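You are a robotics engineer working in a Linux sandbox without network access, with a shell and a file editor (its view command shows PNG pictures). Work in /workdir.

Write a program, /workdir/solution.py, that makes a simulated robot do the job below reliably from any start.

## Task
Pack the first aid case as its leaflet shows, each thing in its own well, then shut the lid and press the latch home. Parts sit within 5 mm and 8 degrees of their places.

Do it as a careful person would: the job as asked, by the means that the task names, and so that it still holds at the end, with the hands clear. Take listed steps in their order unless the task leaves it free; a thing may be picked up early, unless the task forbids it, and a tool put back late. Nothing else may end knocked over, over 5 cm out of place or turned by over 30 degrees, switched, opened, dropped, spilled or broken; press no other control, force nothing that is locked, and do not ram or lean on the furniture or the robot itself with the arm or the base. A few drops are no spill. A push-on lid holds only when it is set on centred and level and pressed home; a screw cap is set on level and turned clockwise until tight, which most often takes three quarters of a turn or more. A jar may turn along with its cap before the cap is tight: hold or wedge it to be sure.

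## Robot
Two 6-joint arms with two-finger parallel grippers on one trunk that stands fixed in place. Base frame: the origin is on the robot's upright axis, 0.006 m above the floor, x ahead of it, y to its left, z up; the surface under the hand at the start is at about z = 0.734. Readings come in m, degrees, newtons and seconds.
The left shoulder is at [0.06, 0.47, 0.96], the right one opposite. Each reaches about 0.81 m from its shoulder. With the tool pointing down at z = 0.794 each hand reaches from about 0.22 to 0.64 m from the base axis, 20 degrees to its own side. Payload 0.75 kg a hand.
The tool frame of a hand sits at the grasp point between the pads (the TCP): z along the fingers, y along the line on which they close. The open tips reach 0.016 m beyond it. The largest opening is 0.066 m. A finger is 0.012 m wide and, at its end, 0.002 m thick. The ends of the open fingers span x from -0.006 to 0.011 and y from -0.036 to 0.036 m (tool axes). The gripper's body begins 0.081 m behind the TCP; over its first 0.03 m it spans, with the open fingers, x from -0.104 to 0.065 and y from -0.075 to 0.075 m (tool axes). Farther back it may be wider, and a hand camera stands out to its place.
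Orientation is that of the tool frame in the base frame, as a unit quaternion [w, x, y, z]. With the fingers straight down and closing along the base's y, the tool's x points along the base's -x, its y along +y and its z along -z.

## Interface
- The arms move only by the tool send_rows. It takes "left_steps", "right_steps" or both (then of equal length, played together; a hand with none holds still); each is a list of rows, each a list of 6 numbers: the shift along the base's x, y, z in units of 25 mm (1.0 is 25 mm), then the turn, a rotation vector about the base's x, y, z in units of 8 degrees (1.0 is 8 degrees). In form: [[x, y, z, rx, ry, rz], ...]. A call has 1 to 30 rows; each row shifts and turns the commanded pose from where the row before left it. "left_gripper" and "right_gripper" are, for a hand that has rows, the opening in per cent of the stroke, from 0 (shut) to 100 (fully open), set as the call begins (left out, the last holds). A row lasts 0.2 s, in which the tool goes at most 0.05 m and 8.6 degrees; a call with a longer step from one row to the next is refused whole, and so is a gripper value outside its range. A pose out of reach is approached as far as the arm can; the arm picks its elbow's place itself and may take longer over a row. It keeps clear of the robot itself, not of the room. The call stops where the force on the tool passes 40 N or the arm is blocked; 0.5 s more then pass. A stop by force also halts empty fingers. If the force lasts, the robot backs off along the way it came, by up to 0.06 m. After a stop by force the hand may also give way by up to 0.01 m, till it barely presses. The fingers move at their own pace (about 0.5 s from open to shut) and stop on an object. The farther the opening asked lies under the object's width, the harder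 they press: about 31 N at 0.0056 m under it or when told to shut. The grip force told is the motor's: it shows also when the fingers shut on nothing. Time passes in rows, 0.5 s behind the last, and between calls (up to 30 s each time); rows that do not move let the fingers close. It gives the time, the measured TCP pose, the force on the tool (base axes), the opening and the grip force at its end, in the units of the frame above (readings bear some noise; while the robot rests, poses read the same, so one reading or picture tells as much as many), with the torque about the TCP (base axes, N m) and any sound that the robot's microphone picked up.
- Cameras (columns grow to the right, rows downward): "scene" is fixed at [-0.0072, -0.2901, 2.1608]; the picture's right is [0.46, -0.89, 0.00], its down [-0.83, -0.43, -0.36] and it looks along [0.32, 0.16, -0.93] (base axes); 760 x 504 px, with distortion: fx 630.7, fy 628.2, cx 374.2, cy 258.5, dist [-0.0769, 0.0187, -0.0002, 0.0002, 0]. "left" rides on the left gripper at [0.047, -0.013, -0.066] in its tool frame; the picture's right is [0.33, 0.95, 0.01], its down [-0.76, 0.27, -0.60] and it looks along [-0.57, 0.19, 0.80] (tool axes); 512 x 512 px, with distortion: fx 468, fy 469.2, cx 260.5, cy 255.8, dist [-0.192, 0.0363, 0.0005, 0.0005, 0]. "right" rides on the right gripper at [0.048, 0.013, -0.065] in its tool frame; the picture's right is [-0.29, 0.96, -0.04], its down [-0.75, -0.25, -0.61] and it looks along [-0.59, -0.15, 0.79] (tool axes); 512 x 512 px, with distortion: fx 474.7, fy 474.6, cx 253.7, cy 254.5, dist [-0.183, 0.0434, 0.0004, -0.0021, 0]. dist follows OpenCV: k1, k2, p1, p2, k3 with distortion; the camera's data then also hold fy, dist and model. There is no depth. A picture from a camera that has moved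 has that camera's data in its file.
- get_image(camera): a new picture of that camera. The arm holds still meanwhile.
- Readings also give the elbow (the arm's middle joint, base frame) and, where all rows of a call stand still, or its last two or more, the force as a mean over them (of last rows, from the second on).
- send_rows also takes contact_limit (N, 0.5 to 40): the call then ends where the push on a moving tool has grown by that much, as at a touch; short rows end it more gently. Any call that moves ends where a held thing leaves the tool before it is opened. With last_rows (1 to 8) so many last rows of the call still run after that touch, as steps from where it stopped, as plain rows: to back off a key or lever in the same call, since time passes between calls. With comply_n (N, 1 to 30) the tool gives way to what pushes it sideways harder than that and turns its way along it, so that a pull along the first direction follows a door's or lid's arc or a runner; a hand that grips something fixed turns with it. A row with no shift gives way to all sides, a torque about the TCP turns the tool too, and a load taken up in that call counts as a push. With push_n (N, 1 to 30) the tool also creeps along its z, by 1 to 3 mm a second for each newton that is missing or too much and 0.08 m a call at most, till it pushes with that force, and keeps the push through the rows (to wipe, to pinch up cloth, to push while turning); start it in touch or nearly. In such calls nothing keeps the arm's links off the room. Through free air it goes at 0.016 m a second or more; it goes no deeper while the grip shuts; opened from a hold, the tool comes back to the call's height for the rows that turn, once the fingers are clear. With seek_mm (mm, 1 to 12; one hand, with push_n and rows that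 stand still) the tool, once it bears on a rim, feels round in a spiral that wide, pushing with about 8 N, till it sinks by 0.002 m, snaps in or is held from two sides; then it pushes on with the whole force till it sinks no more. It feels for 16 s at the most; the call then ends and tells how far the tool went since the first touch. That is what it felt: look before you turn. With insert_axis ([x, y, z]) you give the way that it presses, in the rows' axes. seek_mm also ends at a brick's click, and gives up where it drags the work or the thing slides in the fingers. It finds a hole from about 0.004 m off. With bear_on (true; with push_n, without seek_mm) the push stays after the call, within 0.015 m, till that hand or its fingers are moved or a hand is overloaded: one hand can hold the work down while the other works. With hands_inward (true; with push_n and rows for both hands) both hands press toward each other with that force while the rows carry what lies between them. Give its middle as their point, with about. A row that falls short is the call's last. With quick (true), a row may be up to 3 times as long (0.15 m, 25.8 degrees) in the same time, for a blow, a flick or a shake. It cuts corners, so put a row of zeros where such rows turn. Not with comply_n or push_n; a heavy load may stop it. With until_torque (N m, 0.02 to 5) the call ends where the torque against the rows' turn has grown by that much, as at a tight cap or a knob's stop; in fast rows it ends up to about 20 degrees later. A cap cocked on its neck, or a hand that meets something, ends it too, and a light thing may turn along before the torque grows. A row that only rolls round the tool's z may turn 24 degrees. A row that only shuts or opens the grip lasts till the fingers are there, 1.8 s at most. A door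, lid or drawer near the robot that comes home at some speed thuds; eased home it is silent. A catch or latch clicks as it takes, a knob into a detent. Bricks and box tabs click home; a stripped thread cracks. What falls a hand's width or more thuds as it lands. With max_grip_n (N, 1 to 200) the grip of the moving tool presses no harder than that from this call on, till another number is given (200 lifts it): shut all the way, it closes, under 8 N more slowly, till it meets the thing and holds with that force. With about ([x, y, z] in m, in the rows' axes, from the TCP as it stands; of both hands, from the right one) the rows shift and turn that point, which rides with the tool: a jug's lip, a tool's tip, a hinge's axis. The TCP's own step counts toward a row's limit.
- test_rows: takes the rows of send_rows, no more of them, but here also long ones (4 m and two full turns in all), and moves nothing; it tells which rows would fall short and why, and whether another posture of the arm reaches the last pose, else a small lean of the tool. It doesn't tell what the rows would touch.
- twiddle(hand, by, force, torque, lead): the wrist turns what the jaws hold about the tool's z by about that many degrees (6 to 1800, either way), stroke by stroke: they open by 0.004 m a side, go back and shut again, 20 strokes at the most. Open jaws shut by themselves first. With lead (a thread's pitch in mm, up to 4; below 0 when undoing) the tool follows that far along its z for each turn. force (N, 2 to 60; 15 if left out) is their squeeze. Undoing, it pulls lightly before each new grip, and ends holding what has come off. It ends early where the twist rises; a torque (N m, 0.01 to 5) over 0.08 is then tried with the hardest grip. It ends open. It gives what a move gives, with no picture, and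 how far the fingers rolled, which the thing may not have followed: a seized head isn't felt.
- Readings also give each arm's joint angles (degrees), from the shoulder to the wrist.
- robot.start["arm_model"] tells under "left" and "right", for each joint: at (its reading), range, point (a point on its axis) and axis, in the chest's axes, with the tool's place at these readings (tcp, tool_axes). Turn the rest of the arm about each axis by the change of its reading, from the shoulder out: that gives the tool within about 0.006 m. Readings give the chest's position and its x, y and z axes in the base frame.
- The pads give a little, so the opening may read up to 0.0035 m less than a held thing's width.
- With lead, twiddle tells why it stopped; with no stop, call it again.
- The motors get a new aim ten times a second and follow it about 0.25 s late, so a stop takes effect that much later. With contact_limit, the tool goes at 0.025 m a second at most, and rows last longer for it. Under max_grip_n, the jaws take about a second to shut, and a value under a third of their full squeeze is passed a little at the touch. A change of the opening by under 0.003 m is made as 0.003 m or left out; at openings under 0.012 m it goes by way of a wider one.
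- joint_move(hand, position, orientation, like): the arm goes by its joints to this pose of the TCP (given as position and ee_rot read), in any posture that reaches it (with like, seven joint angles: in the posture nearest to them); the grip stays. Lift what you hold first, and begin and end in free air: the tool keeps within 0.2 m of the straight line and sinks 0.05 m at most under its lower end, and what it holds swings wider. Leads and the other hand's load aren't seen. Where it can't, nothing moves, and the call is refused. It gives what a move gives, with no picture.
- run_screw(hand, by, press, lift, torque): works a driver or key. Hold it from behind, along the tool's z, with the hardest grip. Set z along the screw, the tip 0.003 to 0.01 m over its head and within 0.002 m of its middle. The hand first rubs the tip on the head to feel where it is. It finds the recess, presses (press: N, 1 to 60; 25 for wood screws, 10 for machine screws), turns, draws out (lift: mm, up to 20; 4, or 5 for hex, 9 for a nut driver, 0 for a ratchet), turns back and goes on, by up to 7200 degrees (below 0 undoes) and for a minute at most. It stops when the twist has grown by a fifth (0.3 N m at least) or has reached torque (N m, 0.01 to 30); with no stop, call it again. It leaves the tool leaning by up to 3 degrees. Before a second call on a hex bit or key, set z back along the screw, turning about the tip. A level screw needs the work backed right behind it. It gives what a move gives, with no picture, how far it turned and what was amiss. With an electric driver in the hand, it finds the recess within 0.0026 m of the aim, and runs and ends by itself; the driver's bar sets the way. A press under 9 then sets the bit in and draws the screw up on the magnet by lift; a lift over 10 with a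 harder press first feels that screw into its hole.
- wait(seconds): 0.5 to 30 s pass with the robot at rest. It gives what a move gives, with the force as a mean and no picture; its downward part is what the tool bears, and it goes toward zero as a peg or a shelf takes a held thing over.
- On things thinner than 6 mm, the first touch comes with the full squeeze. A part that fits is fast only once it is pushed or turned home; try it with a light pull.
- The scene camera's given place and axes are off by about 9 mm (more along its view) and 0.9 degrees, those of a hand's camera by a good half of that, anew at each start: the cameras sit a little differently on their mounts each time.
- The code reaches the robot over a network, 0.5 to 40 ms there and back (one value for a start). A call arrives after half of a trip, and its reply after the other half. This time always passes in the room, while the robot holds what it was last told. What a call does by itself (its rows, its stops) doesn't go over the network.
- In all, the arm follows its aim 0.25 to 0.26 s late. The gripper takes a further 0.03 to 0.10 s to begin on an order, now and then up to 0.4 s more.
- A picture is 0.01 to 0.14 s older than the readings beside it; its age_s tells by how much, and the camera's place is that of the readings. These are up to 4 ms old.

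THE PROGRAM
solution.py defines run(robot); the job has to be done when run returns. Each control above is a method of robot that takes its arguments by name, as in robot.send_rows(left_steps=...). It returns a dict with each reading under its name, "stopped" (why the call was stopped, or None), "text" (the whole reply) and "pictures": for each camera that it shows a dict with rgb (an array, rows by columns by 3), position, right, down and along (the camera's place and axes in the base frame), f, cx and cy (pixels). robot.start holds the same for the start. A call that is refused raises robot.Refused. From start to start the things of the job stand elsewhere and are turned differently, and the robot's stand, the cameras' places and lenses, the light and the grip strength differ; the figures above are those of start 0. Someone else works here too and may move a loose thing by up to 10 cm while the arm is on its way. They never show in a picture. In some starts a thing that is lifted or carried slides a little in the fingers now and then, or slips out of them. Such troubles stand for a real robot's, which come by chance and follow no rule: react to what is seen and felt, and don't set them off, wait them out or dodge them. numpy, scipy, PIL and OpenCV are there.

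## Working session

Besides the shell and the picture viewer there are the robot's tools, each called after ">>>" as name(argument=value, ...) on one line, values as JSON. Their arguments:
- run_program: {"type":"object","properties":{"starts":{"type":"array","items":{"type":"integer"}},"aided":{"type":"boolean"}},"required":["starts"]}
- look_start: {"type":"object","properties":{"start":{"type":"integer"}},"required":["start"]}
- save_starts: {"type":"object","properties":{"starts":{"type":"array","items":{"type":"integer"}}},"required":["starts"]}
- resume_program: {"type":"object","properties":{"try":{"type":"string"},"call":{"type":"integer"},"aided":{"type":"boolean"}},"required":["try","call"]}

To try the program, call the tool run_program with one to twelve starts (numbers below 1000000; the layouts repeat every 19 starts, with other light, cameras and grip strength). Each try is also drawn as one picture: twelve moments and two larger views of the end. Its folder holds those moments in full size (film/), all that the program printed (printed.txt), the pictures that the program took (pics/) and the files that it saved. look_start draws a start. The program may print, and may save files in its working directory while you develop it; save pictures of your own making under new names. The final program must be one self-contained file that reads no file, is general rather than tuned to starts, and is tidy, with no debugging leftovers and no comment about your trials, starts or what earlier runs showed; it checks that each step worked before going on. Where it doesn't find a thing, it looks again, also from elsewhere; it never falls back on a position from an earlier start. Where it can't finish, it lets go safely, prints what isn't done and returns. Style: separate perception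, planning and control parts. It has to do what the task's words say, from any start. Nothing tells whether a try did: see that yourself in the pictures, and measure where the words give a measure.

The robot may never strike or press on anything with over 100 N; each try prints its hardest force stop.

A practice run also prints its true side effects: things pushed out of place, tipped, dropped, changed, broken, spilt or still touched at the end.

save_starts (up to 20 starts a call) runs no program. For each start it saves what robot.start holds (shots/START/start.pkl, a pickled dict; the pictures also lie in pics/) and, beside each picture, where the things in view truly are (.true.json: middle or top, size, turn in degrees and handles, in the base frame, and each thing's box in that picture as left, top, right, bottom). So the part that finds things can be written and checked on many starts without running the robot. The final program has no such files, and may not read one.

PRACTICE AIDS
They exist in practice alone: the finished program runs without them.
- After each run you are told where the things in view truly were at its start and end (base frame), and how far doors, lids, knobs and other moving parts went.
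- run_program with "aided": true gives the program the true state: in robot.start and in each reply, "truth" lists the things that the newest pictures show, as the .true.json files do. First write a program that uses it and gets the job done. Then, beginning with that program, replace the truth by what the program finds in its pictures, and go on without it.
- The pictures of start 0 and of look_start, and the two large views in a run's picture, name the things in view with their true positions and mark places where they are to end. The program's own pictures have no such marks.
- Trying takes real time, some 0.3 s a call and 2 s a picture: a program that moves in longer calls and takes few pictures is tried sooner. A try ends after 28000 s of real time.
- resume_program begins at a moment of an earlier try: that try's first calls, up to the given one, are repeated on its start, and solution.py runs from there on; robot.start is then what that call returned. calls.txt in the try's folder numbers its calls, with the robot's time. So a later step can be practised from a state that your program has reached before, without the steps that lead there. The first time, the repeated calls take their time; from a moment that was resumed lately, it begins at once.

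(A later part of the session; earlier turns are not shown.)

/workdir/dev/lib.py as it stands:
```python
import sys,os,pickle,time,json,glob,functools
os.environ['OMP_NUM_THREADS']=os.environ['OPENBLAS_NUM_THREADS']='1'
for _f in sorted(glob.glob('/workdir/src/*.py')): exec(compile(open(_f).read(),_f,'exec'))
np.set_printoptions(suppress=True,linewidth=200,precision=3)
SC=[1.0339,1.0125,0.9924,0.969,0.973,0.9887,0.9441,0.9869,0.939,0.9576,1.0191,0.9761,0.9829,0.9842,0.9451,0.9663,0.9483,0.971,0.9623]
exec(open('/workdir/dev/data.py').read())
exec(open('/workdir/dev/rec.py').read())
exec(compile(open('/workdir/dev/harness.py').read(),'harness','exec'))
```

>>> run_program(starts=[17100,17102,17106,17111,17113,17115,17117])

```text
start 17100: the program ran to its end; ended at 2527 s after 888 calls; force stops 0; side effects: none; picture: runs/103_start17100/film.png
truly, at the start (base frame, m): first aid case middle [0.419, -0.032, 0.784], turned 177.0 degrees; white dressing carton middle [0.312, -0.163, 0.753], turned 87.0 degrees; purple lozenge carton middle [0.368, 0.301, 0.76], turned 135.0 degrees; yellow plaster carton middle [0.445, 0.336, 0.774], turned 23.0 degrees; small saline bottle middle [0.62, 0.296, 0.795], turned -180.0 degrees; small antiseptic bottle middle [0.288, 0.116, 0.795], turned 84.0 degrees; red balm pot middle [0.504, -0.375, 0.757], turned -78.0 degrees; long crepe bandage middle [0.513, 0.373, 0.749]; long crepe bandage middle [0.522, 0.114, 0.749]; long crepe bandage middle [0.587, 0.2, 0.749]; lift out tray middle [0.355, -0.318, 0.748], turned -61.0 degrees; short crepe bandage middle [0.375, 0.211, 0.747]; plaster tape reel middle [0.46, -0.199, 0.748], turned 101.0 degrees; plaster tape reel middle [0.38, -0.525, 0.748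], turned 125.0 degrees; green latch middle [0.412, -0.192, 1.011], turned to 70.0 degrees (shut 0.0, open 80.0); case lid middle [0.412, -0.177, 0.909], turned to 110.0 degrees (shut 0.0, open 110.0)
truly, at the end (base frame, m): first aid case middle [0.384, -0.029, 0.784], turned -157.0 degrees; white dressing carton middle [0.471, 0.01, 0.758], turned 24.0 degrees; purple lozenge carton middle [0.431, -0.042, 0.765], turned 22.0 degrees; yellow plaster carton middle [0.329, -0.051, 0.78], turned -156.0 degrees; small saline bottle middle [0.301, -0.106, 0.8], turned -173.0 degrees; small antiseptic bottle middle [0.268, -0.032, 0.8], turned 13.0 degrees; red balm pot middle [0.403, 0.023, 0.763], turned 38.0 degrees; long crepe bandage middle [0.387, -0.082, 0.79]; long crepe bandage middle [0.364, -0.034, 0.79]; long crepe bandage middle [0.346, 0.016, 0.79]; lift out tray middle [0.447, 0.002, 0.815], turned -156.0 degrees; short crepe bandage middle [0.408, -0.013, 0.818]; plaster tape reel middle [0.451, 0.045, 0.819], turned 9.0 degrees; plaster tape reel middle [0.481, -0.025, 0.819], turned -40.0 degrees
truly, parts that move: green latch turns from 0 (shut) to 80 (open) degrees: 70 at the start, -0 to 70.1 on the way, -0 at the end; case lid turns from 0 (shut) to 110 (open) degrees: 110 at the start, -0 to 110 on the way, -0 at the end; green case handle turns from 0 (shut) to 90 (open) degrees: 0 at the start, 0 to 0.2 on the way, -0 at the end
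Setback: the short crepe bandage is not where it should be.
The case is packed, shut and latched.

start 17102: the program ran to its end; ended at 2073 s after 791 calls; force stops 0; side effects: none; picture: runs/103_start17102/film.png
truly, at the start (base frame, m): first aid case middle [0.398, -0.271, 0.797], turned -95.0 degrees; white dressing carton middle [0.366, -0.612, 0.767], turned 87.0 degrees; purple lozenge carton middle [0.615, -0.591, 0.774], turned -5.0 degrees; yellow plaster carton middle [0.594, -0.141, 0.787], turned 139.0 degrees; small saline bottle middle [0.28, -0.07, 0.807], turned -148.0 degrees; small antiseptic bottle middle [0.446, 0.057, 0.807], turned -8.0 degrees; red balm pot middle [0.449, 0.152, 0.771], turned 114.0 degrees; long crepe bandage middle [0.472, -0.012, 0.763]; long crepe bandage middle [0.401, -0.081, 0.763]; long crepe bandage middle [0.334, 0.229, 0.763]; lift out tray middle [0.462, -0.504, 0.763], turned -101.0 degrees; short crepe bandage middle [0.604, -0.677, 0.761]; plaster tape reel middle [0.573, -0.355, 0.762], turned 72.0 degrees; plaster tape reel middle [0.641, 0.021, 0.762], turned -87.0 degrees; green latch middle [0.551, -0.284, 1.015], turned to 70.0 degrees (shut 0.0, open 80.0); case lid middle [0.537, -0.283, 0.917], turned to 110.0 degrees (shut 0.0, open 110.0)
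truly, at the end (base frame, m): first aid case middle [0.359, -0.076, 0.797], turned -95.0 degrees; white dressing carton middle [0.366, 0.015, 0.772], turned -95.0 degrees; yellow plaster carton middle [0.351, -0.133, 0.793], turned 84.0 degrees; small saline bottle middle [0.386, -0.182, 0.813], turned -159.0 degrees; small antiseptic bottle middle [0.308, -0.176, 0.813], turned -21.0 degrees; long crepe bandage middle [0.305, -0.088, 0.803]; long crepe bandage middle [0.406, -0.097, 0.803]; long crepe bandage middle [0.356, -0.093, 0.803]; lift out tray middle [0.363, -0.006, 0.827], turned -95.0 degrees; short crepe bandage middle [0.361, -0.043, 0.829]; plaster tape reel middle [0.401, 0.01, 0.83], turned 151.0 degrees; plaster tape reel middle [0.328, 0.016, 0.83], turned -142.0 degrees
truly, parts that move: green latch turns from 0 (shut) to 80 (open) degrees: 70 at the start, -0 to 70 on the way, -0 at the end; case lid turns from 0 (shut) to 110 (open) degrees: 110 at the start, -0 to 110 on the way, -0 at the end; green case handle turns from 0 (shut) to 90 (open) degrees: 0 at the start, 0 to 0.1 on the way, -0 at the end
The case is packed, shut and latched.

start 17106: the program ran to its end; ended at 1981 s after 714 calls; force stops 0; side effects: none; picture: runs/103_start17106/film.png
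truly, at the start (base frame, m): first aid case middle [0.47, -0.245, 0.781], turned -88.0 degrees; white dressing carton middle [0.467, -0.71, 0.752], turned 14.0 degrees; purple lozenge carton middle [0.364, -0.63, 0.759], turned 60.0 degrees; yellow plaster carton middle [0.321, 0.148, 0.772], turned -2.0 degrees; small saline bottle middle [0.331, -0.202, 0.791], turned -176.0 degrees; small antiseptic bottle middle [0.43, -0.025, 0.791], turned 87.0 degrees; red balm pot middle [0.352, -0.061, 0.757], turned 165.0 degrees; long crepe bandage middle [0.531, 0.251, 0.749]; long crepe bandage middle [0.625, 0.18, 0.749]; long crepe bandage middle [0.428, 0.067, 0.749]; lift out tray middle [0.423, -0.518, 0.749], turned -65.0 degrees; short crepe bandage middle [0.551, -0.548, 0.747]; plaster tape reel middle [0.583, -0.151, 0.748], turned -160.0 degrees; plaster tape reel middle [0.635, 0.074, 0.748], turned -69.0 degrees; green latch middle [0.617, -0.241, 0.989], turned to 70.0 degrees (shut 0.0, open 80.0); case lid middle [0.603, -0.241, 0.895], turned to 110.0 degrees (shut 0.0, open 110.0)
truly, at the end (base frame, m): first aid case middle [0.377, -0.049, 0.781], turned -89.0 degrees; white dressing carton middle [0.372, 0.037, 0.757], turned 92.0 degrees; yellow plaster carton middle [0.376, -0.104, 0.777], turned -89.0 degrees; small saline bottle middle [0.413, -0.146, 0.796], turned -39.0 degrees; small antiseptic bottle middle [0.339, -0.147, 0.796], turned 128.0 degrees; red balm pot middle [0.34, -0.016, 0.762], turned -7.0 degrees; long crepe bandage middle [0.375, -0.066, 0.787]; long crepe bandage middle [0.325, -0.066, 0.787]; long crepe bandage middle [0.422, -0.064, 0.787]; lift out tray middle [0.374, 0.017, 0.81], turned -89.0 degrees; short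 crepe bandage middle [0.373, -0.019, 0.811]; plaster tape reel middle [0.409, 0.036, 0.813], turned 110.0 degrees; plaster tape reel middle [0.338, 0.036, 0.813], turned -22.0 degrees
truly, parts that move: green latch turns from 0 (shut) to 80 (open) degrees: 70 at the start, 0 to 70 on the way, -0 at the end; case lid turns from 0 (shut) to 110 (open) degrees: 110 at the start, -0 to 110 on the way, -0 at the end; green case handle turns from 0 (shut) to 90 (open) degrees: 0 at the start, 0 to 0.1 on the way, -0 at the end
Setback: the lift out tray is not where it should be.
The case is packed, shut and latched.

start 17111: the program ran to its end; ended at 2000 s after 751 calls; force stops 0; side effects: none; picture: runs/103_start17111/film.png
truly, at the start (base frame, m): first aid case middle [0.47, 0.072, 0.786], turned -96.0 degrees; white dressing carton middle [0.594, -0.361, 0.757], turned 164.0 degrees; yellow plaster carton middle [0.617, 0.377, 0.777], turned -4.0 degrees; small saline bottle middle [0.417, 0.254, 0.797], turned -152.0 degrees; small antiseptic bottle middle [0.316, 0.435, 0.797], turned -73.0 degrees; red balm pot middle [0.537, -0.228, 0.761], turned 59.0 degrees; long crepe bandage middle [0.267, 0.13, 0.753]; long crepe bandage middle [0.492, 0.358, 0.753]; long crepe bandage middle [0.525, 0.306, 0.753]; lift out tray middle [0.38, -0.185, 0.753], turned -124.0 degrees; short crepe bandage middle [0.348, 0.346, 0.752]; plaster tape reel middle [0.559, -0.142, 0.753], turned 152.0 degrees; plaster tape reel middle [0.508, -0.166, 0.753], turned -91.0 degrees; green latch middle [0.621, 0.057, 1.001], turned to 70.0 degrees (shut 0.0, open 80.0); case lid middle [0.607, 0.059, 0.905], turned to 110.0 degrees (shut 0.0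, open 110.0); green case handle middle [0.613, 0.057, 0.877], turned to 0.0 degrees (shut 0.0, open 90.0)
truly, at the end (base frame, m): first aid case middle [0.378, -0.002, 0.786], turned -93.0 degrees; white dressing carton middle [0.382, 0.086, 0.762], turned 87.0 degrees; yellow plaster carton middle [0.373, -0.057, 0.782], turned 86.0 degrees; small saline bottle middle [0.408, -0.106, 0.802], turned -83.0 degrees; small antiseptic bottle middle [0.33, -0.1, 0.802], turned 18.0 degrees; red balm pot middle [0.343, 0.036, 0.767], turned 82.0 degrees; long crepe bandage middle [0.425, -0.021, 0.792]; long crepe bandage middle [0.375, -0.018, 0.792]; long crepe bandage middle [0.325, -0.016, 0.793]; lift out tray middle [0.379, 0.066, 0.816], turned -93.0 degrees; short crepe bandage middle [0.379, 0.026, 0.818]; plaster tape reel middle [0.344, 0.087, 0.82], turned 105.0 degrees; plaster tape reel middle [0.417, 0.083, 0.82], turned -127.0 degrees
truly, parts that move: green latch turns from 0 (shut) to 80 (open) degrees: 70 at the start, -0 to 70.1 on the way, -0 at the end; case lid turns from 0 (shut) to 110 (open) degrees: 110 at the start, -0 to 110 on the way, -0 at the end; green case handle turns from 0 (shut) to 90 (open) degrees: 0 at the start, 0 to 0.1 on the way, -0 at the end
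Setback: the lift out tray is not where it should be.
Setback: the lift out tray sits badly in the fingers.
The case is packed, shut and latched.

start 17113: the program ran to its end; ended at 1938 s after 730 calls; force stops 0; side effects: none; picture: runs/103_start17113/film.png
truly, at the start (base frame, m): first aid case middle [0.518, 0.025, 0.797], turned -178.0 degrees; white dressing carton middle [0.389, -0.481, 0.767], turned -54.0 degrees; purple lozenge carton middle [0.366, -0.165, 0.774], turned 34.0 degrees; yellow plaster carton middle [0.529, -0.178, 0.787], turned 148.0 degrees; small saline bottle middle [0.285, 0.341, 0.807], turned 61.0 degrees; small antiseptic bottle middle [0.299, 0.045, 0.807], turned 121.0 degrees; red balm pot middle [0.653, -0.36, 0.771], turned 68.0 degrees; long crepe bandage middle [0.334, 0.17, 0.763]; long crepe bandage middle [0.389, 0.375, 0.763]; long crepe bandage middle [0.524, 0.402, 0.763]; lift out tray middle [0.372, -0.304, 0.763], turned -91.0 degrees; short crepe bandage middle [0.58, -0.271, 0.762]; plaster tape reel middle [0.437, 0.209, 0.763], turned 164.0 degrees; plaster tape reel middle [0.569, 0.236, 0.763], turned 134.0 degrees; green latch middle [0.523, -0.128, 1.013], turned to 70.0 degrees (shut 0.0, open 80.0); case lid middle [0.523, -0.114, 0.916], turned to 110.0 degrees (shut 0.0, open 110.0)
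truly, at the end (base frame, m): first aid case middle [0.419, -0.071, 0.797], turned -166.0 degrees; white dressing carton middle [0.508, -0.047, 0.772], turned 14.0 degrees; purple lozenge carton middle [0.462, -0.089, 0.779], turned 14.0 degrees; yellow plaster carton middle [0.365, -0.083, 0.793], turned 14.0 degrees; small saline bottle middle [0.329, -0.132, 0.813], turned 170.0 degrees; small antiseptic bottle middle [0.31, -0.056, 0.813], turned 89.0 degrees; red balm pot middle [0.447, -0.026, 0.777], turned 103.0 degrees; long crepe bandage middle [0.391, -0.023, 0.803]; long crepe bandage middle [0.416, -0.122, 0.803]; long crepe bandage middle [0.403, -0.072, 0.803]; lift out tray middle [0.484, -0.052, 0.827], turned -166.0 degrees; short crepe bandage middle [0.449, -0.06, 0.829]; plaster tape reel middle [0.511, -0.084, 0.83], turned -164.0 degrees; plaster tape reel middle [0.494, -0.011, 0.83], turned 139.0 degrees
truly, parts that move: green latch turns from 0 (shut) to 80 (open) degrees: 70 at the start, -0 to 70 on the way, -0 at the end; case lid turns from 0 (shut) to 110 (open) degrees: 110 at the start, -0 to 110 on the way, -0 at the end; green case handle turns from 0 (shut) to 90 (open) degrees: 0 at the start, 0 to 0 on the way, -0 at the end
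Setback: stopped in row 5 (right hand): the held thing left the tool; the commanded pose is now the measured one.
Setback: the small antiseptic bottle is not where it should be.
The case is packed, shut and latched.

start 17115: the program ran to its end; ended at 2016 s after 757 calls; force stops 0; side effects: none; picture: runs/103_start17115/film.png
truly, at the start (base frame, m): first aid case middle [0.558, -0.021, 0.786], turned -80.0 degrees; white dressing carton middle [0.398, -0.338, 0.757], turned 99.0 degrees; purple lozenge carton middle [0.33, -0.031, 0.764], turned -13.0 degrees; yellow plaster carton middle [0.516, 0.164, 0.777], turned 126.0 degrees; small saline bottle middle [0.512, 0.406, 0.797], turned -160.0 degrees; small antiseptic bottle middle [0.358, 0.326, 0.797], turned -73.0 degrees; red balm pot middle [0.486, -0.292, 0.762], turned -32.0 degrees; long crepe bandage middle [0.595, 0.321, 0.754]; long crepe bandage middle [0.41, 0.068, 0.754]; long crepe bandage middle [0.43, 0.37, 0.754]; lift out tray middle [0.368, -0.194, 0.754], turned -109.0 degrees; short crepe bandage middle [0.425, 0.272, 0.752]; plaster tape reel middle [0.446, -0.501, 0.753], turned -155.0 degrees; plaster tape reel middle [0.604, -0.292, 0.753], turned -92.0 degrees; case lid middle [0.692, 0.003, 0.904], turned to 110.0 degrees (shut 0.0, open 110.0); green latch middle [0.706, 0.006, 0.999], turned to 70.0 degrees (shut 0.0, open 80.0)
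truly, at the end (base frame, m): first aid case middle [0.386, -0.025, 0.786], turned -91.0 degrees; white dressing carton middle [0.384, 0.062, 0.763], turned -91.0 degrees; purple lozenge carton middle [0.417, 0.01, 0.769], turned -91.0 degrees; yellow plaster carton middle [0.382, -0.079, 0.783], turned -91.0 degrees; small saline bottle middle [0.421, -0.124, 0.802], turned -123.0 degrees; small antiseptic bottle middle [0.343, -0.124, 0.802], turned -8.0 degrees; long crepe bandage middle [0.385, -0.041, 0.793]; long crepe bandage middle [0.432, -0.041, 0.792]; long crepe bandage middle [0.334, -0.04, 0.793]; lift out tray middle [0.384, 0.043, 0.816], turned -91.0 degrees; short crepe bandage middle [0.385, 0.003, 0.818]; plaster tape reel middle [0.421, 0.061, 0.819], turned 109.0 degrees; plaster tape reel middle [0.349, 0.063, 0.819], turned -98.0 degrees
truly, parts that move: case lid turns from 0 (shut) to 110 (open) degrees: 110 at the start, -0 to 110 on the way, -0 at the end; green latch turns from 0 (shut) to 80 (open) degrees: 70 at the start, -0 to 70 on the way, -0 at the end; green case handle turns from 0 (shut) to 90 (open) degrees: 0 at the start, 0 to 0.1 on the way, -0 at the end
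Setback: the purple lozenge carton is not where it should be.
The case is packed, shut and latched.

start 17117: the program ran to its end; ended at 1895 s after 760 calls; force stops 0; side effects: none; picture: runs/103_start17117/film.png
truly, at the start (base frame, m): first aid case middle [0.594, -0.108, 0.782], turned 79.0 degrees; white dressing carton middle [0.414, -0.571, 0.753], turned -86.0 degrees; purple lozenge carton middle [0.383, 0.096, 0.759], turned -96.0 degrees; yellow plaster carton middle [0.596, 0.107, 0.773], turned 174.0 degrees; small saline bottle middle [0.428, 0.307, 0.792], turned 21.0 degrees; small antiseptic bottle middle [0.441, 0.247, 0.792], turned -160.0 degrees; red balm pot middle [0.305, -0.231, 0.757], turned 71.0 degrees; long crepe bandage middle [0.519, 0.361, 0.749]; long crepe bandage middle [0.461, 0.147, 0.749]; long crepe bandage middle [0.641, 0.299, 0.749]; lift out tray middle [0.344, -0.391, 0.749], turned -144.0 degrees; short crepe bandage middle [0.326, -0.067, 0.747]; plaster tape reel middle [0.427, -0.272, 0.748], turned -171.0 degrees; plaster tape reel middle [0.36, 0.37, 0.748], turned -74.0 degrees; green latch middle [0.446, -0.079, 0.996], turned to 70.0 degrees (shut 0.0, open 80.0); case lid middle [0.459, -0.081, 0.899], turned to 110.0 degrees (shut 0.0, open 110.0)
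truly, at the end (base frame, m): first aid case middle [0.409, 0.032, 0.782], turned 69.0 degrees; white dressing carton middle [0.379, -0.05, 0.758], turned -111.0 degrees; purple lozenge carton middle [0.369, 0.009, 0.765], turned -112.0 degrees; yellow plaster carton middle [0.431, 0.082, 0.778], turned 69.0 degrees; small saline bottle middle [0.411, 0.14, 0.798], turned 147.0 degrees; small antiseptic bottle middle [0.482, 0.112, 0.798], turned -131.0 degrees; red balm pot middle [0.43, -0.013, 0.762], turned -79.0 degrees; long crepe bandage middle [0.416, 0.047, 0.788]; long crepe bandage middle [0.463, 0.028, 0.788]; long crepe bandage middle [0.371, 0.065, 0.788]; lift out tray middle [0.388, -0.031, 0.811], turned 68.0 degrees; short crepe bandage middle [0.399, 0.004, 0.813]; plaster tape reel middle [0.347, -0.034, 0.815], turned 90.0 degrees; plaster tape reel middle [0.414, -0.061, 0.815], turned 56.0 degrees
truly, parts that move: green latch turns from 0 (shut) to 80 (open) degrees: 70 at the start, -0 to 70.1 on the way, -0 at the end; case lid turns from 0 (shut) to 110 (open) degrees: 110 at the start, -0 to 110 on the way, -0 at the end; green case handle turns from 0 (shut) to 90 (open) degrees: 0 at the start, 0 to 0.1 on the way, -0 at the end
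Setback: the lift out tray is not where it should be.
The case is packed, shut and latched.
```

```bash
cd /workdir && cat dev/endcheck.py | head -50; python3 dev/endcheck.py <<'E'
17100;384 -29 784 -157;w 471 10 758 24;p 431 -42 765 22;y 329 -51 780 -156;s 301 -106 800;a 268 -32 800;o 403 23 763;l 387 -82 790;l 364 -34 790;l 346 16 790;t 447 2 815 -156;h 408 -13 818;r 451 45 819;r 481 -25 819
17102;359 -76 797 -95;w 366 15 772 -95;y 351 -133 793 84;s 386 -182 813;a 308 -176 813;l 305 -88 803;l 406 -97 803;l 356 -93 803;t 363 -6 827 -95;h 361 -43 829;r 401 10 830;r 328 16 830
17106;377 -49 781 -89;w 372 37 757 92;y 376 -104 777 -89;s 413 -146 796;a 339 -147 796;o 340 -16 762;l 375 -66 787;l 325 -66 787;l 422 -64 787;t 374 17 810 -89;h 373 -19 811;r 409 36 813;r 338 36 813
17111;378 -2 786 -93;w 382 86 762 87;y 373 -57 782 86;s 408 -106 802;a 330 -100 802;o 343 36 767;l 425 -21 792;l 375 -18 792;l 325 -16 793;t 379 66 816 -93;h 379 26 818;r 344 87 820;r 417 83 820
17113;419 -71 797 -166;w 508 -47 772 14;p 462 -89 779 14;y 365 -83 793 14;s 329 -132 813;a 310 -56 813;o 447 -26 777;l 391 -23 803;l 416 -122 803;l 403 -72 803;t 484 -52 827 -166;h 449 -60 829;r 511 -84 830;r 494 -11 830
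17115;386 -25 786 -91;w 384 62 763 -91;p 417 10 769 -91;y 382 -79 783 -91;s 421 -124 802;a 343 -124 802;l 385 -41 793;l 432 -41 792;l 334 -40 793;t 384 43 816 -91;h 385 3 818;r 421 61 819;r 349 63 819
17117;409 32 782 69;w 379 -50 758 -111;p 369 9 765 -112;y 431 82 778 69;s 411 140 798;a 482 112 798;o 430 -13 762;l 416 47 788;l 463 28 788;l 371 65 788;t 388 -31 811 68;h 399 4 813;r 347 -34 815;r 414 -61 815
E
cat dev/hidden.py; python3 dev/hidden.py 103
```

```text
exec(open('/workdir/dev/lib.py').read())
# lines: start; name x y z [yaw] in mm; ...
N=dict(w=WHITE_CARTON,p=PURPLE_CARTON,o=POT,y=YELLOW_CARTON,l=LONG_BANDAGE,s=SALINE,a=ANTISEPTIC,t=TRAY,h=SHORT_BANDAGE,r=REEL); A={}
for line in sys.stdin:
    s,c,*rest=line.split(';'); sc=SC[int(s)%19]; x,y,z,yaw=map(float,c.split())
    H=shift(x*MM,y*MM,z*MM)@turn(2,yaw*DEG)@shift(0,-3.1*MM*sc,-45.8*MM*sc); out=s
    for r in rest:
        k,*v=r.split(); v=np.array(v,float); p=carry(inverse(H),v[None,:3]*MM)[0]
        e=min(((p-sc*carry((TRAY_SEAT.pose if seat.holder is TRAY else np.eye(4))@seat.pose,seat.kind.shape.middle[None])[0])/MM for seat in SEATS if seat.kind is N[k]),key=np.linalg.norm)
        A.setdefault(k,[]).append(e)
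        out+=f' {k}{np.linalg.norm(e):.1f}'+(f'/{(v[3]-yaw+90)%180-90:.0f}' if len(v)>3 else '')+(f'{e.round(1)}' if np.linalg.norm(e)>3.8 or k in 'th' else '')
    print(out)
if len(sys.argv)>1:
    for k in A: print(k,np.mean(A[k],0).round(1),np.std(A[k],0).round(1),np.min(A[k],0).round(1),np.max(A[k],0).round(1))
17100 w1.8/1 p1.3/-1 y2.0/1 s1.9 a2.3 o1.6 l1.9 l3.5 l1.8 t1.7/1[ 1.4 -0.7  0.4] h3.6[ 2.6 -2.1  1.4] r2.2 r2.6
17102 w2.4/0 y0.9/-1 s0.9 a1.4 l1.9 l1.6 l2.2 t1.8/0[-1.4  1.   0.6] h4.1[-3.4  2.2  0.7] r1.6 r2.0
17106 w1.5/1 y1.6/0 s1.1 a1.3 o1.3 l1.7 l1.4 l1.4 t1.7/0[-0.7  1.1  1.1] h1.9[-1.8 -0.5  0.3] r2.0 r2.6
17111 w2.9/0 y1.4/-1 s1.2 a1.6 o0.5 l1.6 l1.6 l1.1 t1.3/0[-0.4  0.5  1.1] h3.1[1.2 2.6 1.3] r2.9 r2.8
17113 w2.6/0 p2.1/0 y2.1/0 s1.8 a1.2 o2.1 l1.7 l2.2 l1.6 t1.0/0[0.4 0.3 0.9] h2.6[-2.3 -0.4  1. ] r2.2 r1.4
17115 w1.8/0 p1.9/0 y1.3/0 s2.5 a0.7 l2.3 l1.6 l1.0 t1.8/0[-1.1 -0.2  1.4] h2.4[0.9 1.5 1.6] r2.1 r2.6
17117 w2.5/0 p0.6/-1 y1.4/0 s1.8 a2.0 o1.6 l2.3 l1.8 l1.6 t0.9/-1[0.9 0.  0.3] h2.4[-0.7  2.3  0.4] r3.2 r2.7
# the last hand picture of each try that shows the purple carton and the pot well -> tmp/show.png
import sys,glob,cv2,numpy as np,os
ims=[]
for d in sorted(sum((glob.glob(f'runs/{p}_*') for p in sys.argv[1:]),[])):
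    fs=sorted([f for f in glob.glob(f'{d}/pics/*.png') if 'scene' not in f],key=lambda f:int(os.path.basename(f).split('_')[0]))
    best=(0,None)
    for k,f in enumerate(fs):
        if k<len(fs)*.42: continue
        h,s,v=cv2.split(cv2.cvtColor(cv2.imread(f,cv2.IMREAD_REDUCED_COLOR_4),cv2.COLOR_BGR2HSV))
        p=((h>120)&(h<150)&(s>90)&(v>40)).sum(); r=(((h<7)|(h>168))&(s>110)&(v>60)).sum(); y=((h>18)&(h<35)&(s>130)&(v>90)).sum()
        sc=min(p,250)*min(r,250)*min(y,200)*(v>50).mean()**2
        if sc>best[0]: best=(sc,k)
    im=cv2.resize(cv2.imread(fs[best[1]]),(300,300),interpolation=cv2.INTER_AREA); cv2.putText(im,f'{d[-5:]} #{best[1]}/{len(fs)}',(3,14),0,.5,(0,0,255)); ims.append(im)
ims+=[0*ims[0]]*(-len(ims)%5)
cv2.imwrite('tmp/show.png',np.vstack([np.hstack(ims[i:i+5]) for i in range(0,len(ims),5)]))
```

View /workdir/tmp/show.png

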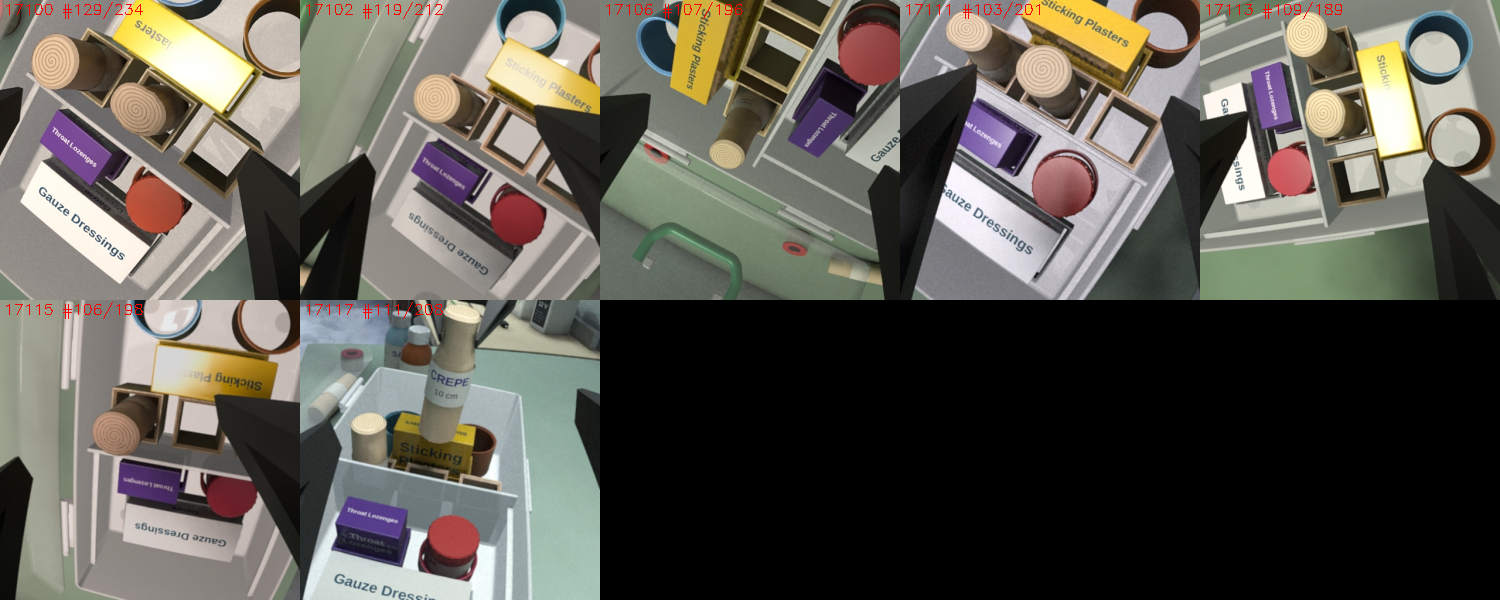

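>>> run_program(starts=[19001,19003,19005,19008,19010,19014,19018])

```text
start 19001: the program ran to its end; ended at 1540 s after 576 calls; force stops 0; side effects: none; picture: runs/104_start19001/film.png
truly, at the start (base frame, m): first aid case middle [0.46, -0.057, 0.784], turned -80.0 degrees; white dressing carton middle [0.505, -0.453, 0.754], turned 130.0 degrees; purple lozenge carton middle [0.364, 0.341, 0.761], turned -84.0 degrees; yellow plaster carton middle [0.547, 0.125, 0.775], turned 77.0 degrees; small saline bottle middle [0.421, 0.17, 0.795], turned 67.0 degrees; small antiseptic bottle middle [0.28, 0.094, 0.795], turned 39.0 degrees; red balm pot middle [0.525, -0.284, 0.758], turned 18.0 degrees; long crepe bandage middle [0.46, 0.305, 0.75]; long crepe bandage middle [0.26, 0.269, 0.75]; long crepe bandage middle [0.589, 0.304, 0.75]; lift out tray middle [0.401, -0.305, 0.75], turned -85.0 degrees; short crepe bandage middle [0.357, 0.263, 0.748]; plaster tape reel middle [0.565, -0.363, 0.749], turned -148.0 degrees; plaster tape reel middle [0.634, -0.154, 0.749], turned -99.0 degrees; green latch middle [0.615, -0.029, 1.007], turned to 70.0 degrees (shut 0.0, open 80.0); case lid middle [0.601, -0.032, 0.907], turned to 110.0 degrees (shut 0.0, open 110.0)
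truly, at the end (base frame, m): first aid case middle [0.407, -0.059, 0.784], turned -105.0 degrees; white dressing carton middle [0.428, 0.03, 0.759], turned -105.0 degrees; yellow plaster carton middle [0.389, -0.113, 0.78], turned 75.0 degrees; small saline bottle middle [0.414, -0.169, 0.8], turned 88.0 degrees; small antiseptic bottle middle [0.339, -0.15, 0.8], turned 55.0 degrees; red balm pot middle [0.378, -0.014, 0.764], turned 4.0 degrees; long crepe bandage middle [0.4, -0.074, 0.79]; long crepe bandage middle [0.449, -0.088, 0.79]; long crepe bandage middle [0.349, -0.061, 0.79]; lift out tray middle [0.422, 0.01, 0.815], turned -105.0 degrees; short crepe bandage middle [0.413, -0.029, 0.818]; plaster tape reel middle [0.464, 0.02, 0.818], turned 154.0 degrees; plaster tape reel middle [0.39, 0.04, 0.818], turned -172.0 degrees
truly, parts that move: green latch turns from 0 (shut) to 80 (open) degrees: 70 at the start, -0 to 70 on the way, -0 at the end; case lid turns from 0 (shut) to 110 (open) degrees: 110 at the start, -0 to 110 on the way, -0 at the end; green case handle turns from 0 (shut) to 90 (open) degrees: 0 at the start, 0 to 0.1 on the way, -0 at the end
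The case is packed, shut and latched.

start 19003: the program ran to its end; ended at 1626 s after 639 calls; force stops 0; side effects: none; picture: runs/104_start19003/film.png
truly, at the start (base frame, m): first aid case middle [0.487, -0.025, 0.782], turned 161.0 degrees; white dressing carton middle [0.309, -0.461, 0.753], turned -35.0 degrees; purple lozenge carton middle [0.557, -0.29, 0.759], turned 95.0 degrees; yellow plaster carton middle [0.559, 0.448, 0.773], turned -39.0 degrees; small saline bottle middle [0.338, 0.207, 0.792], turned -55.0 degrees; small antiseptic bottle middle [0.678, 0.261, 0.792], turned 3.0 degrees; red balm pot middle [0.577, 0.332, 0.757], turned -176.0 degrees; long crepe bandage middle [0.292, 0.388, 0.749]; long crepe bandage middle [0.433, 0.481, 0.749]; long crepe bandage middle [0.531, 0.197, 0.749]; lift out tray middle [0.355, -0.264, 0.749], turned -179.0 degrees; short crepe bandage middle [0.367, 0.347, 0.747]; plaster tape reel middle [0.426, -0.465, 0.748], turned -86.0 degrees; plaster tape reel middle [0.486, -0.412, 0.748], turned 111.0 degrees; green latch middle [0.438, -0.167, 0.995], turned to 70.0 degrees (shut 0.0, open 80.0); case lid middle [0.443, -0.154, 0.899], turned to 110.0 degrees (shut 0.0, open 110.0)
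truly, at the end (base frame, m): first aid case middle [0.392, -0.002, 0.782], turned 138.0 degrees; white dressing carton middle [0.46, -0.059, 0.758], turned 139.0 degrees; purple lozenge carton middle [0.399, -0.048, 0.765], turned 138.0 degrees; yellow plaster carton middle [0.353, 0.038, 0.778], turned 138.0 degrees; small saline bottle middle [0.295, 0.039, 0.798], turned 15.0 degrees; small antiseptic bottle middle [0.345, 0.097, 0.798], turned 27.0 degrees; red balm pot middle [0.443, 0.002, 0.762], turned 128.0 degrees; long crepe bandage middle [0.414, 0.046, 0.788]; long crepe bandage middle [0.348, -0.024, 0.788]; long crepe bandage middle [0.38, 0.011, 0.788]; lift out tray middle [0.444, -0.045, 0.811], turned 138.0 degrees; short crepe bandage middle [0.414, -0.02, 0.813]; plaster tape reel middle [0.482, -0.029, 0.815], turned 164.0 degrees; plaster tape reel middle [0.435, -0.084, 0.815], turned 74.0 degrees
truly, parts that move: green latch turns from 0 (shut) to 80 (open) degrees: 70 at the start, -0 to 70 on the way, -0 at the end; case lid turns from 0 (shut) to 110 (open) degrees: 110 at the start, -0 to 110 on the way, -0 at the end; green case handle turns from 0 (shut) to 90 (open) degrees: 0 at the start, 0 to 0.1 on the way, -0 at the end
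Setback: the lift out tray is not where it should be.
The case is packed, shut and latched.

start 19005: the program ran to its end; ended at 1669 s after 641 calls; force stops 0; side effects: none; picture: runs/104_start19005/film.png
truly, at the start (base frame, m): first aid case middle [0.523, -0.054, 0.791], turned -49.0 degrees; white dressing carton middle [0.396, -0.459, 0.762], turned -29.0 degrees; purple lozenge carton middle [0.321, -0.151, 0.768], turned 38.0 degrees; yellow plaster carton middle [0.448, 0.415, 0.782], turned -80.0 degrees; small saline bottle middle [0.485, 0.227, 0.802], turned -166.0 degrees; small antiseptic bottle middle [0.322, -0.02, 0.802], turned -94.0 degrees; red balm pot middle [0.54, -0.362, 0.766], turned -119.0 degrees; long crepe bandage middle [0.572, 0.285, 0.758]; long crepe bandage middle [0.32, 0.139, 0.758]; long crepe bandage middle [0.444, 0.16, 0.758]; lift out tray middle [0.376, -0.291, 0.758], turned -99.0 degrees; short crepe bandage middle [0.345, 0.285, 0.756]; plaster tape reel middle [0.534, -0.284, 0.757], turned 63.0 degrees; plaster tape reel middle [0.515, -0.56, 0.757], turned -106.0 degrees; green latch middle [0.639, 0.047, 1.009], turned to 70.0 degrees (shut 0.0, open 80.0); case lid middle [0.628, 0.038, 0.911], turned to 110.0 degrees (shut 0.0, open 110.0)
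truly, at the end (base frame, m): first aid case middle [0.455, -0.031, 0.791], turned -69.0 degrees; yellow plaster carton middle [0.474, -0.084, 0.787], turned 112.0 degrees; small saline bottle middle [0.525, -0.112, 0.807], turned 124.0 degrees; small antiseptic bottle middle [0.453, -0.142, 0.807], turned 149.0 degrees; long crepe bandage middle [0.411, -0.065, 0.797]; long crepe bandage middle [0.458, -0.047, 0.797]; long crepe bandage middle [0.505, -0.029, 0.797]; lift out tray middle [0.427, 0.032, 0.821], turned -69.0 degrees; short crepe bandage middle [0.441, -0.002, 0.823]; plaster tape reel middle [0.454, 0.064, 0.825], turned 1.0 degrees; plaster tape reel middle [0.385, 0.037, 0.825], turned 10.0 degrees
truly, parts that move: green latch turns from 0 (shut) to 80 (open) degrees: 70 at the start, -0 to 70 on the way, -0 at the end; case lid turns from 0 (shut) to 110 (open) degrees: 110 at the start, -0 to 110 on the way, -0 at the end; green case handle turns from 0 (shut) to 90 (open) degrees: 0 at the start, 0 to 0.1 on the way, -0 at the end
The case is packed, shut and latched.

start 19008: the program ran to its end; ended at 1587 s after 604 calls; force stops 0; side effects: none; picture: runs/104_start19008/film.png
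truly, at the start (base frame, m): first aid case middle [0.524, 0.003, 0.788], turned -30.0 degrees; white dressing carton middle [0.44, -0.376, 0.759], turned -61.0 degrees; purple lozenge carton middle [0.565, -0.389, 0.766], turned 99.0 degrees; yellow plaster carton middle [0.342, 0.222, 0.779], turned -1.0 degrees; small saline bottle middle [0.574, 0.33, 0.798], turned -157.0 degrees; small antiseptic bottle middle [0.419, 0.555, 0.798], turned 23.0 degrees; red balm pot middle [0.67, 0.206, 0.764], turned -114.0 degrees; long crepe bandage middle [0.478, 0.252, 0.756]; long crepe bandage middle [0.401, 0.339, 0.756]; lift out tray middle [0.411, -0.217, 0.756], turned -62.0 degrees; short crepe bandage middle [0.54, -0.272, 0.754]; plaster tape reel middle [0.309, -0.148, 0.755], turned 52.0 degrees; plaster tape reel middle [0.573, 0.231, 0.755], turned 13.0 degrees; green latch middle [0.597, 0.129, 0.995], turned to 70.0 degrees (shut 0.0, open 80.0); case lid middle [0.59, 0.117, 0.901], turned to 110.0 degrees (shut 0.0, open 110.0); green case handle middle [0.594, 0.122, 0.875], turned to 0.0 degrees (shut 0.0, open 90.0)
truly, at the end (base frame, m): first aid case middle [0.424, 0.003, 0.788], turned -19.0 degrees; white dressing carton middle [0.343, 0.027, 0.764], turned 161.0 degrees; yellow plaster carton middle [0.474, -0.015, 0.784], turned 161.0 degrees; small saline bottle middle [0.529, 0.005, 0.803], turned -81.0 degrees; small antiseptic bottle middle [0.502, -0.066, 0.803], turned 64.0 degrees; long crepe bandage middle [0.424, -0.05, 0.794]; long crepe bandage middle [0.438, -0.004, 0.793]; long crepe bandage middle [0.454, 0.043, 0.793]; lift out tray middle [0.363, 0.021, 0.816], turned -19.0 degrees; short crepe bandage middle [0.397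, 0.01, 0.818]; plaster tape reel middle [0.334, -0.005, 0.82], turned -30.0 degrees; plaster tape reel middle [0.358, 0.06, 0.82], turned 176.0 degrees
truly, parts that move: green latch turns from 0 (shut) to 80 (open) degrees: 70 at the start, -0 to 70 on the way, -0 at the end; case lid turns from 0 (shut) to 110 (open) degrees: 110 at the start, -0 to 110 on the way, -0 at the end; green case handle turns from 0 (shut) to 90 (open) degrees: 0 at the start, 0 to 0 on the way, -0 at the end
The case is packed, shut and latched.

start 19010: the program ran to its end; ended at 1885 s after 705 calls; force stops 0; side effects: none; picture: runs/104_start19010/film.png
truly, at the start (base frame, m): first aid case middle [0.57, -0.007, 0.794], turned -4.0 degrees; white dressing carton middle [0.317, -0.414, 0.763], turned -154.0 degrees; purple lozenge carton middle [0.36, -0.043, 0.77], turned -106.0 degrees; yellow plaster carton middle [0.579, -0.379, 0.784], turned -174.0 degrees; small saline bottle middle [0.685, 0.293, 0.805], turned -113.0 degrees; small antiseptic bottle middle [0.641, 0.187, 0.805], turned -125.0 degrees; red balm pot middle [0.489, 0.398, 0.768], turned 105.0 degrees; long crepe bandage middle [0.475, 0.244, 0.759]; long crepe bandage middle [0.323, 0.316, 0.759]; long crepe bandage middle [0.634, 0.36, 0.759]; lift out tray middle [0.386, -0.228, 0.759], turned -77.0 degrees; short crepe bandage middle [0.342, 0.056, 0.758]; plaster tape reel middle [0.486, -0.353, 0.759], turned 70.0 degrees; plaster tape reel middle [0.416, -0.434, 0.759], turned 152.0 degrees; green latch middle [0.581, 0.151, 1.018], turned to 70.0 degrees (shut 0.0, open 80.0); case lid middle [0.58, 0.136, 0.917], turned to 110.0 degrees (shut 0.0, open 110.0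)
truly, at the end (base frame, m): first aid case middle [0.431, 0.01, 0.794], turned -17.0 degrees; yellow plaster carton middle [0.486, -0.008, 0.79], turned 163.0 degrees; small saline bottle middle [0.543, 0.015, 0.81], turned -56.0 degrees; small antiseptic bottle middle [0.52, -0.06, 0.81], turned -87.0 degrees; long crepe bandage middle [0.431, -0.047, 0.8]; long crepe bandage middle [0.463, 0.054, 0.8]; long crepe bandage middle [0.446, 0.003, 0.8]; lift out tray middle [0.362, 0.028, 0.825], turned -17.0 degrees; short crepe bandage middle [0.4, 0.016, 0.828]; plaster tape reel middle [0.333, -0.003, 0.828], turned -79.0 degrees; plaster tape reel middle [0.354, 0.071, 0.828], turned -2.0 degrees
truly, parts that move: green latch turns from 0 (shut) to 80 (open) degrees: 70 at the start, -0 to 70 on the way, -0 at the end; case lid turns from 0 (shut) to 110 (open) degrees: 110 at the start, -0 to 110 on the way, -0 at the end; green case handle turns from 0 (shut) to 90 (open) degrees: 0 at the start, 0 to 0.2 on the way, -0 at the end
Setback: stopped in row 7 (right hand): the held thing left the tool; the commanded pose is now the measured one.
Setback: the white dressing carton is not where it should be.
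The case is packed, shut and latched.

start 19014: the program ran to its end; ended at 1911 s after 712 calls; force stops 0; side effects: none; picture: runs/104_start19014/film.png
truly, at the start (base frame, m): first aid case middle [0.554, -0.037, 0.795], turned 172.0 degrees; purple lozenge carton middle [0.441, 0.213, 0.773], turned -26.0 degrees; yellow plaster carton middle [0.729, 0.225, 0.786], turned 150.0 degrees; small saline bottle middle [0.582, 0.43, 0.805], turned 81.0 degrees; small antiseptic bottle middle [0.422, 0.445, 0.805], turned -7.0 degrees; red balm pot middle [0.34, -0.364, 0.77], turned 114.0 degrees; long crepe bandage middle [0.338, 0.188, 0.763]; long crepe bandage middle [0.535, 0.163, 0.763]; long crepe bandage middle [0.343, 0.348, 0.763]; lift out tray middle [0.478, -0.234, 0.762], turned 89.0 degrees; short crepe bandage middle [0.588, -0.4, 0.761]; plaster tape reel middle [0.448, -0.417, 0.762], turned -15.0 degrees; plaster tape reel middle [0.488, 0.346, 0.762], turned 174.0 degrees; green latch middle [0.534, -0.183, 1.003], turned to 70.0 degrees (shut 0.0, open 80.0); case lid middle [0.536, -0.17, 0.909], turned to 110.0 degrees (shut 0.0, open 110.0); green case handle middle [0.534, -0.175, 0.882], turned to 0.0 degrees (shut 0.0, open 90.0)
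truly, at the end (base frame, m): first aid case middle [0.408, -0.088, 0.795], turned -174.0 degrees; white dressing carton middle [0.494, -0.076, 0.771], turned -175.0 degrees; purple lozenge carton middle [0.446, -0.113, 0.778], turned 6.0 degrees; yellow plaster carton middle [0.354, -0.091, 0.791], turned 6.0 degrees; small saline bottle middle [0.314, -0.131, 0.81], turned -20.0 degrees; small antiseptic bottle middle [0.306, -0.059, 0.81], turned -151.0 degrees; red balm pot middle [0.438, -0.048, 0.775], turned -75.0 degrees; long crepe bandage middle [0.387, -0.039, 0.8]; long crepe bandage middle [0.392, -0.087, 0.801]; long crepe bandage middle [0.397, -0.136, 0.8]; lift out tray middle [0.473, -0.08, 0.823], turned -174.0 degrees; short crepe bandage middle [0.434, -0.081, 0.825]; plaster tape reel middle [0.496, -0.114, 0.827], turned 152.0 degrees; plaster tape reel middle [0.488, -0.042, 0.827], turned -109.0 degrees; green case handle middle [0.409, -0.109, 0.885], turned to -0.0 degrees (shut 0.0, open 90.0)
truly, parts that move: green latch turns from 0 (shut) to 80 (open) degrees: 70 at the start, -0 to 70 on the way, -0 at the end; case lid turns from 0 (shut) to 110 (open) degrees: 110 at the start, -0 to 110 on the way, -0 at the end; green case handle turns from 0 (shut) to 90 (open) degrees: 0 at the start, 0 to 0.1 on the way, -0 at the end
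The case is packed, shut and latched.

start 19018: the program ran to its end; ended at 1798 s after 705 calls; force stops 0; side effects: none; picture: runs/104_start19018/film.png
truly, at the start (base frame, m): first aid case middle [0.466, -0.052, 0.778], turned -89.0 degrees; white dressing carton middle [0.612, -0.419, 0.749], turned -4.0 degrees; purple lozenge carton middle [0.556, 0.37, 0.756], turned 92.0 degrees; yellow plaster carton middle [0.571, 0.299, 0.769], turned -43.0 degrees; small saline bottle middle [0.603, 0.1, 0.789], turned 48.0 degrees; small antiseptic bottle middle [0.606, 0.17, 0.789], turned 26.0 degrees; red balm pot middle [0.395, -0.308, 0.754], turned -22.0 degrees; long crepe bandage middle [0.479, 0.178, 0.746]; long crepe bandage middle [0.294, 0.239, 0.746]; long crepe bandage middle [0.353, 0.166, 0.746]; lift out tray middle [0.474, -0.49, 0.745], turned 120.0 degrees; short crepe bandage middle [0.601, -0.231, 0.744]; plaster tape reel middle [0.28, 0.311, 0.745], turned 113.0 degrees; plaster tape reel middle [0.604, -0.167, 0.745], turned 110.0 degrees; green latch middle [0.616, -0.049, 0.99], turned to 70.0 degrees (shut 0.0, open 80.0); case lid middle [0.602, -0.049, 0.895], turned to 110.0 degrees (shut 0.0, open 110.0)
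truly, at the end (base frame, m): first aid case middle [0.391, -0.055, 0.778], turned -88.0 degrees; white dressing carton middle [0.385, 0.032, 0.754], turned -89.0 degrees; yellow plaster carton middle [0.39, -0.11, 0.774], turned -88.0 degrees; small saline bottle middle [0.43, -0.152, 0.794], turned 83.0 degrees; small antiseptic bottle middle [0.353, -0.156, 0.794], turned 16.0 degrees; red balm pot middle [0.354, -0.022, 0.759], turned -140.0 degrees; long crepe bandage middle [0.439, -0.069, 0.784]; long crepe bandage middle [0.338, -0.072, 0.784]; long crepe bandage middle [0.389, -0.07, 0.784]; lift out tray middle [0.386, 0.012, 0.808], turned -88.0 degrees; short crepe bandage middle [0.387, -0.024, 0.809]; plaster tape reel middle [0.422, 0.032, 0.811], turned -21.0 degrees; plaster tape reel middle [0.348, 0.029, 0.811], turned 34.0 degrees
truly, parts that move: green latch turns from 0 (shut) to 80 (open) degrees: 70 at the start, -0 to 70 on the way, -0 at the end; case lid turns from 0 (shut) to 110 (open) degrees: 110 at the start, -0 to 110 on the way, -0 at the end; green case handle turns from 0 (shut) to 90 (open) degrees: 0 at the start, 0 to 0.1 on the way, -0 at the end
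Setback: the short crepe bandage is not where it should be.
Not done: centring the short crepe bandage in its well.
The case is packed, shut and latched.
```

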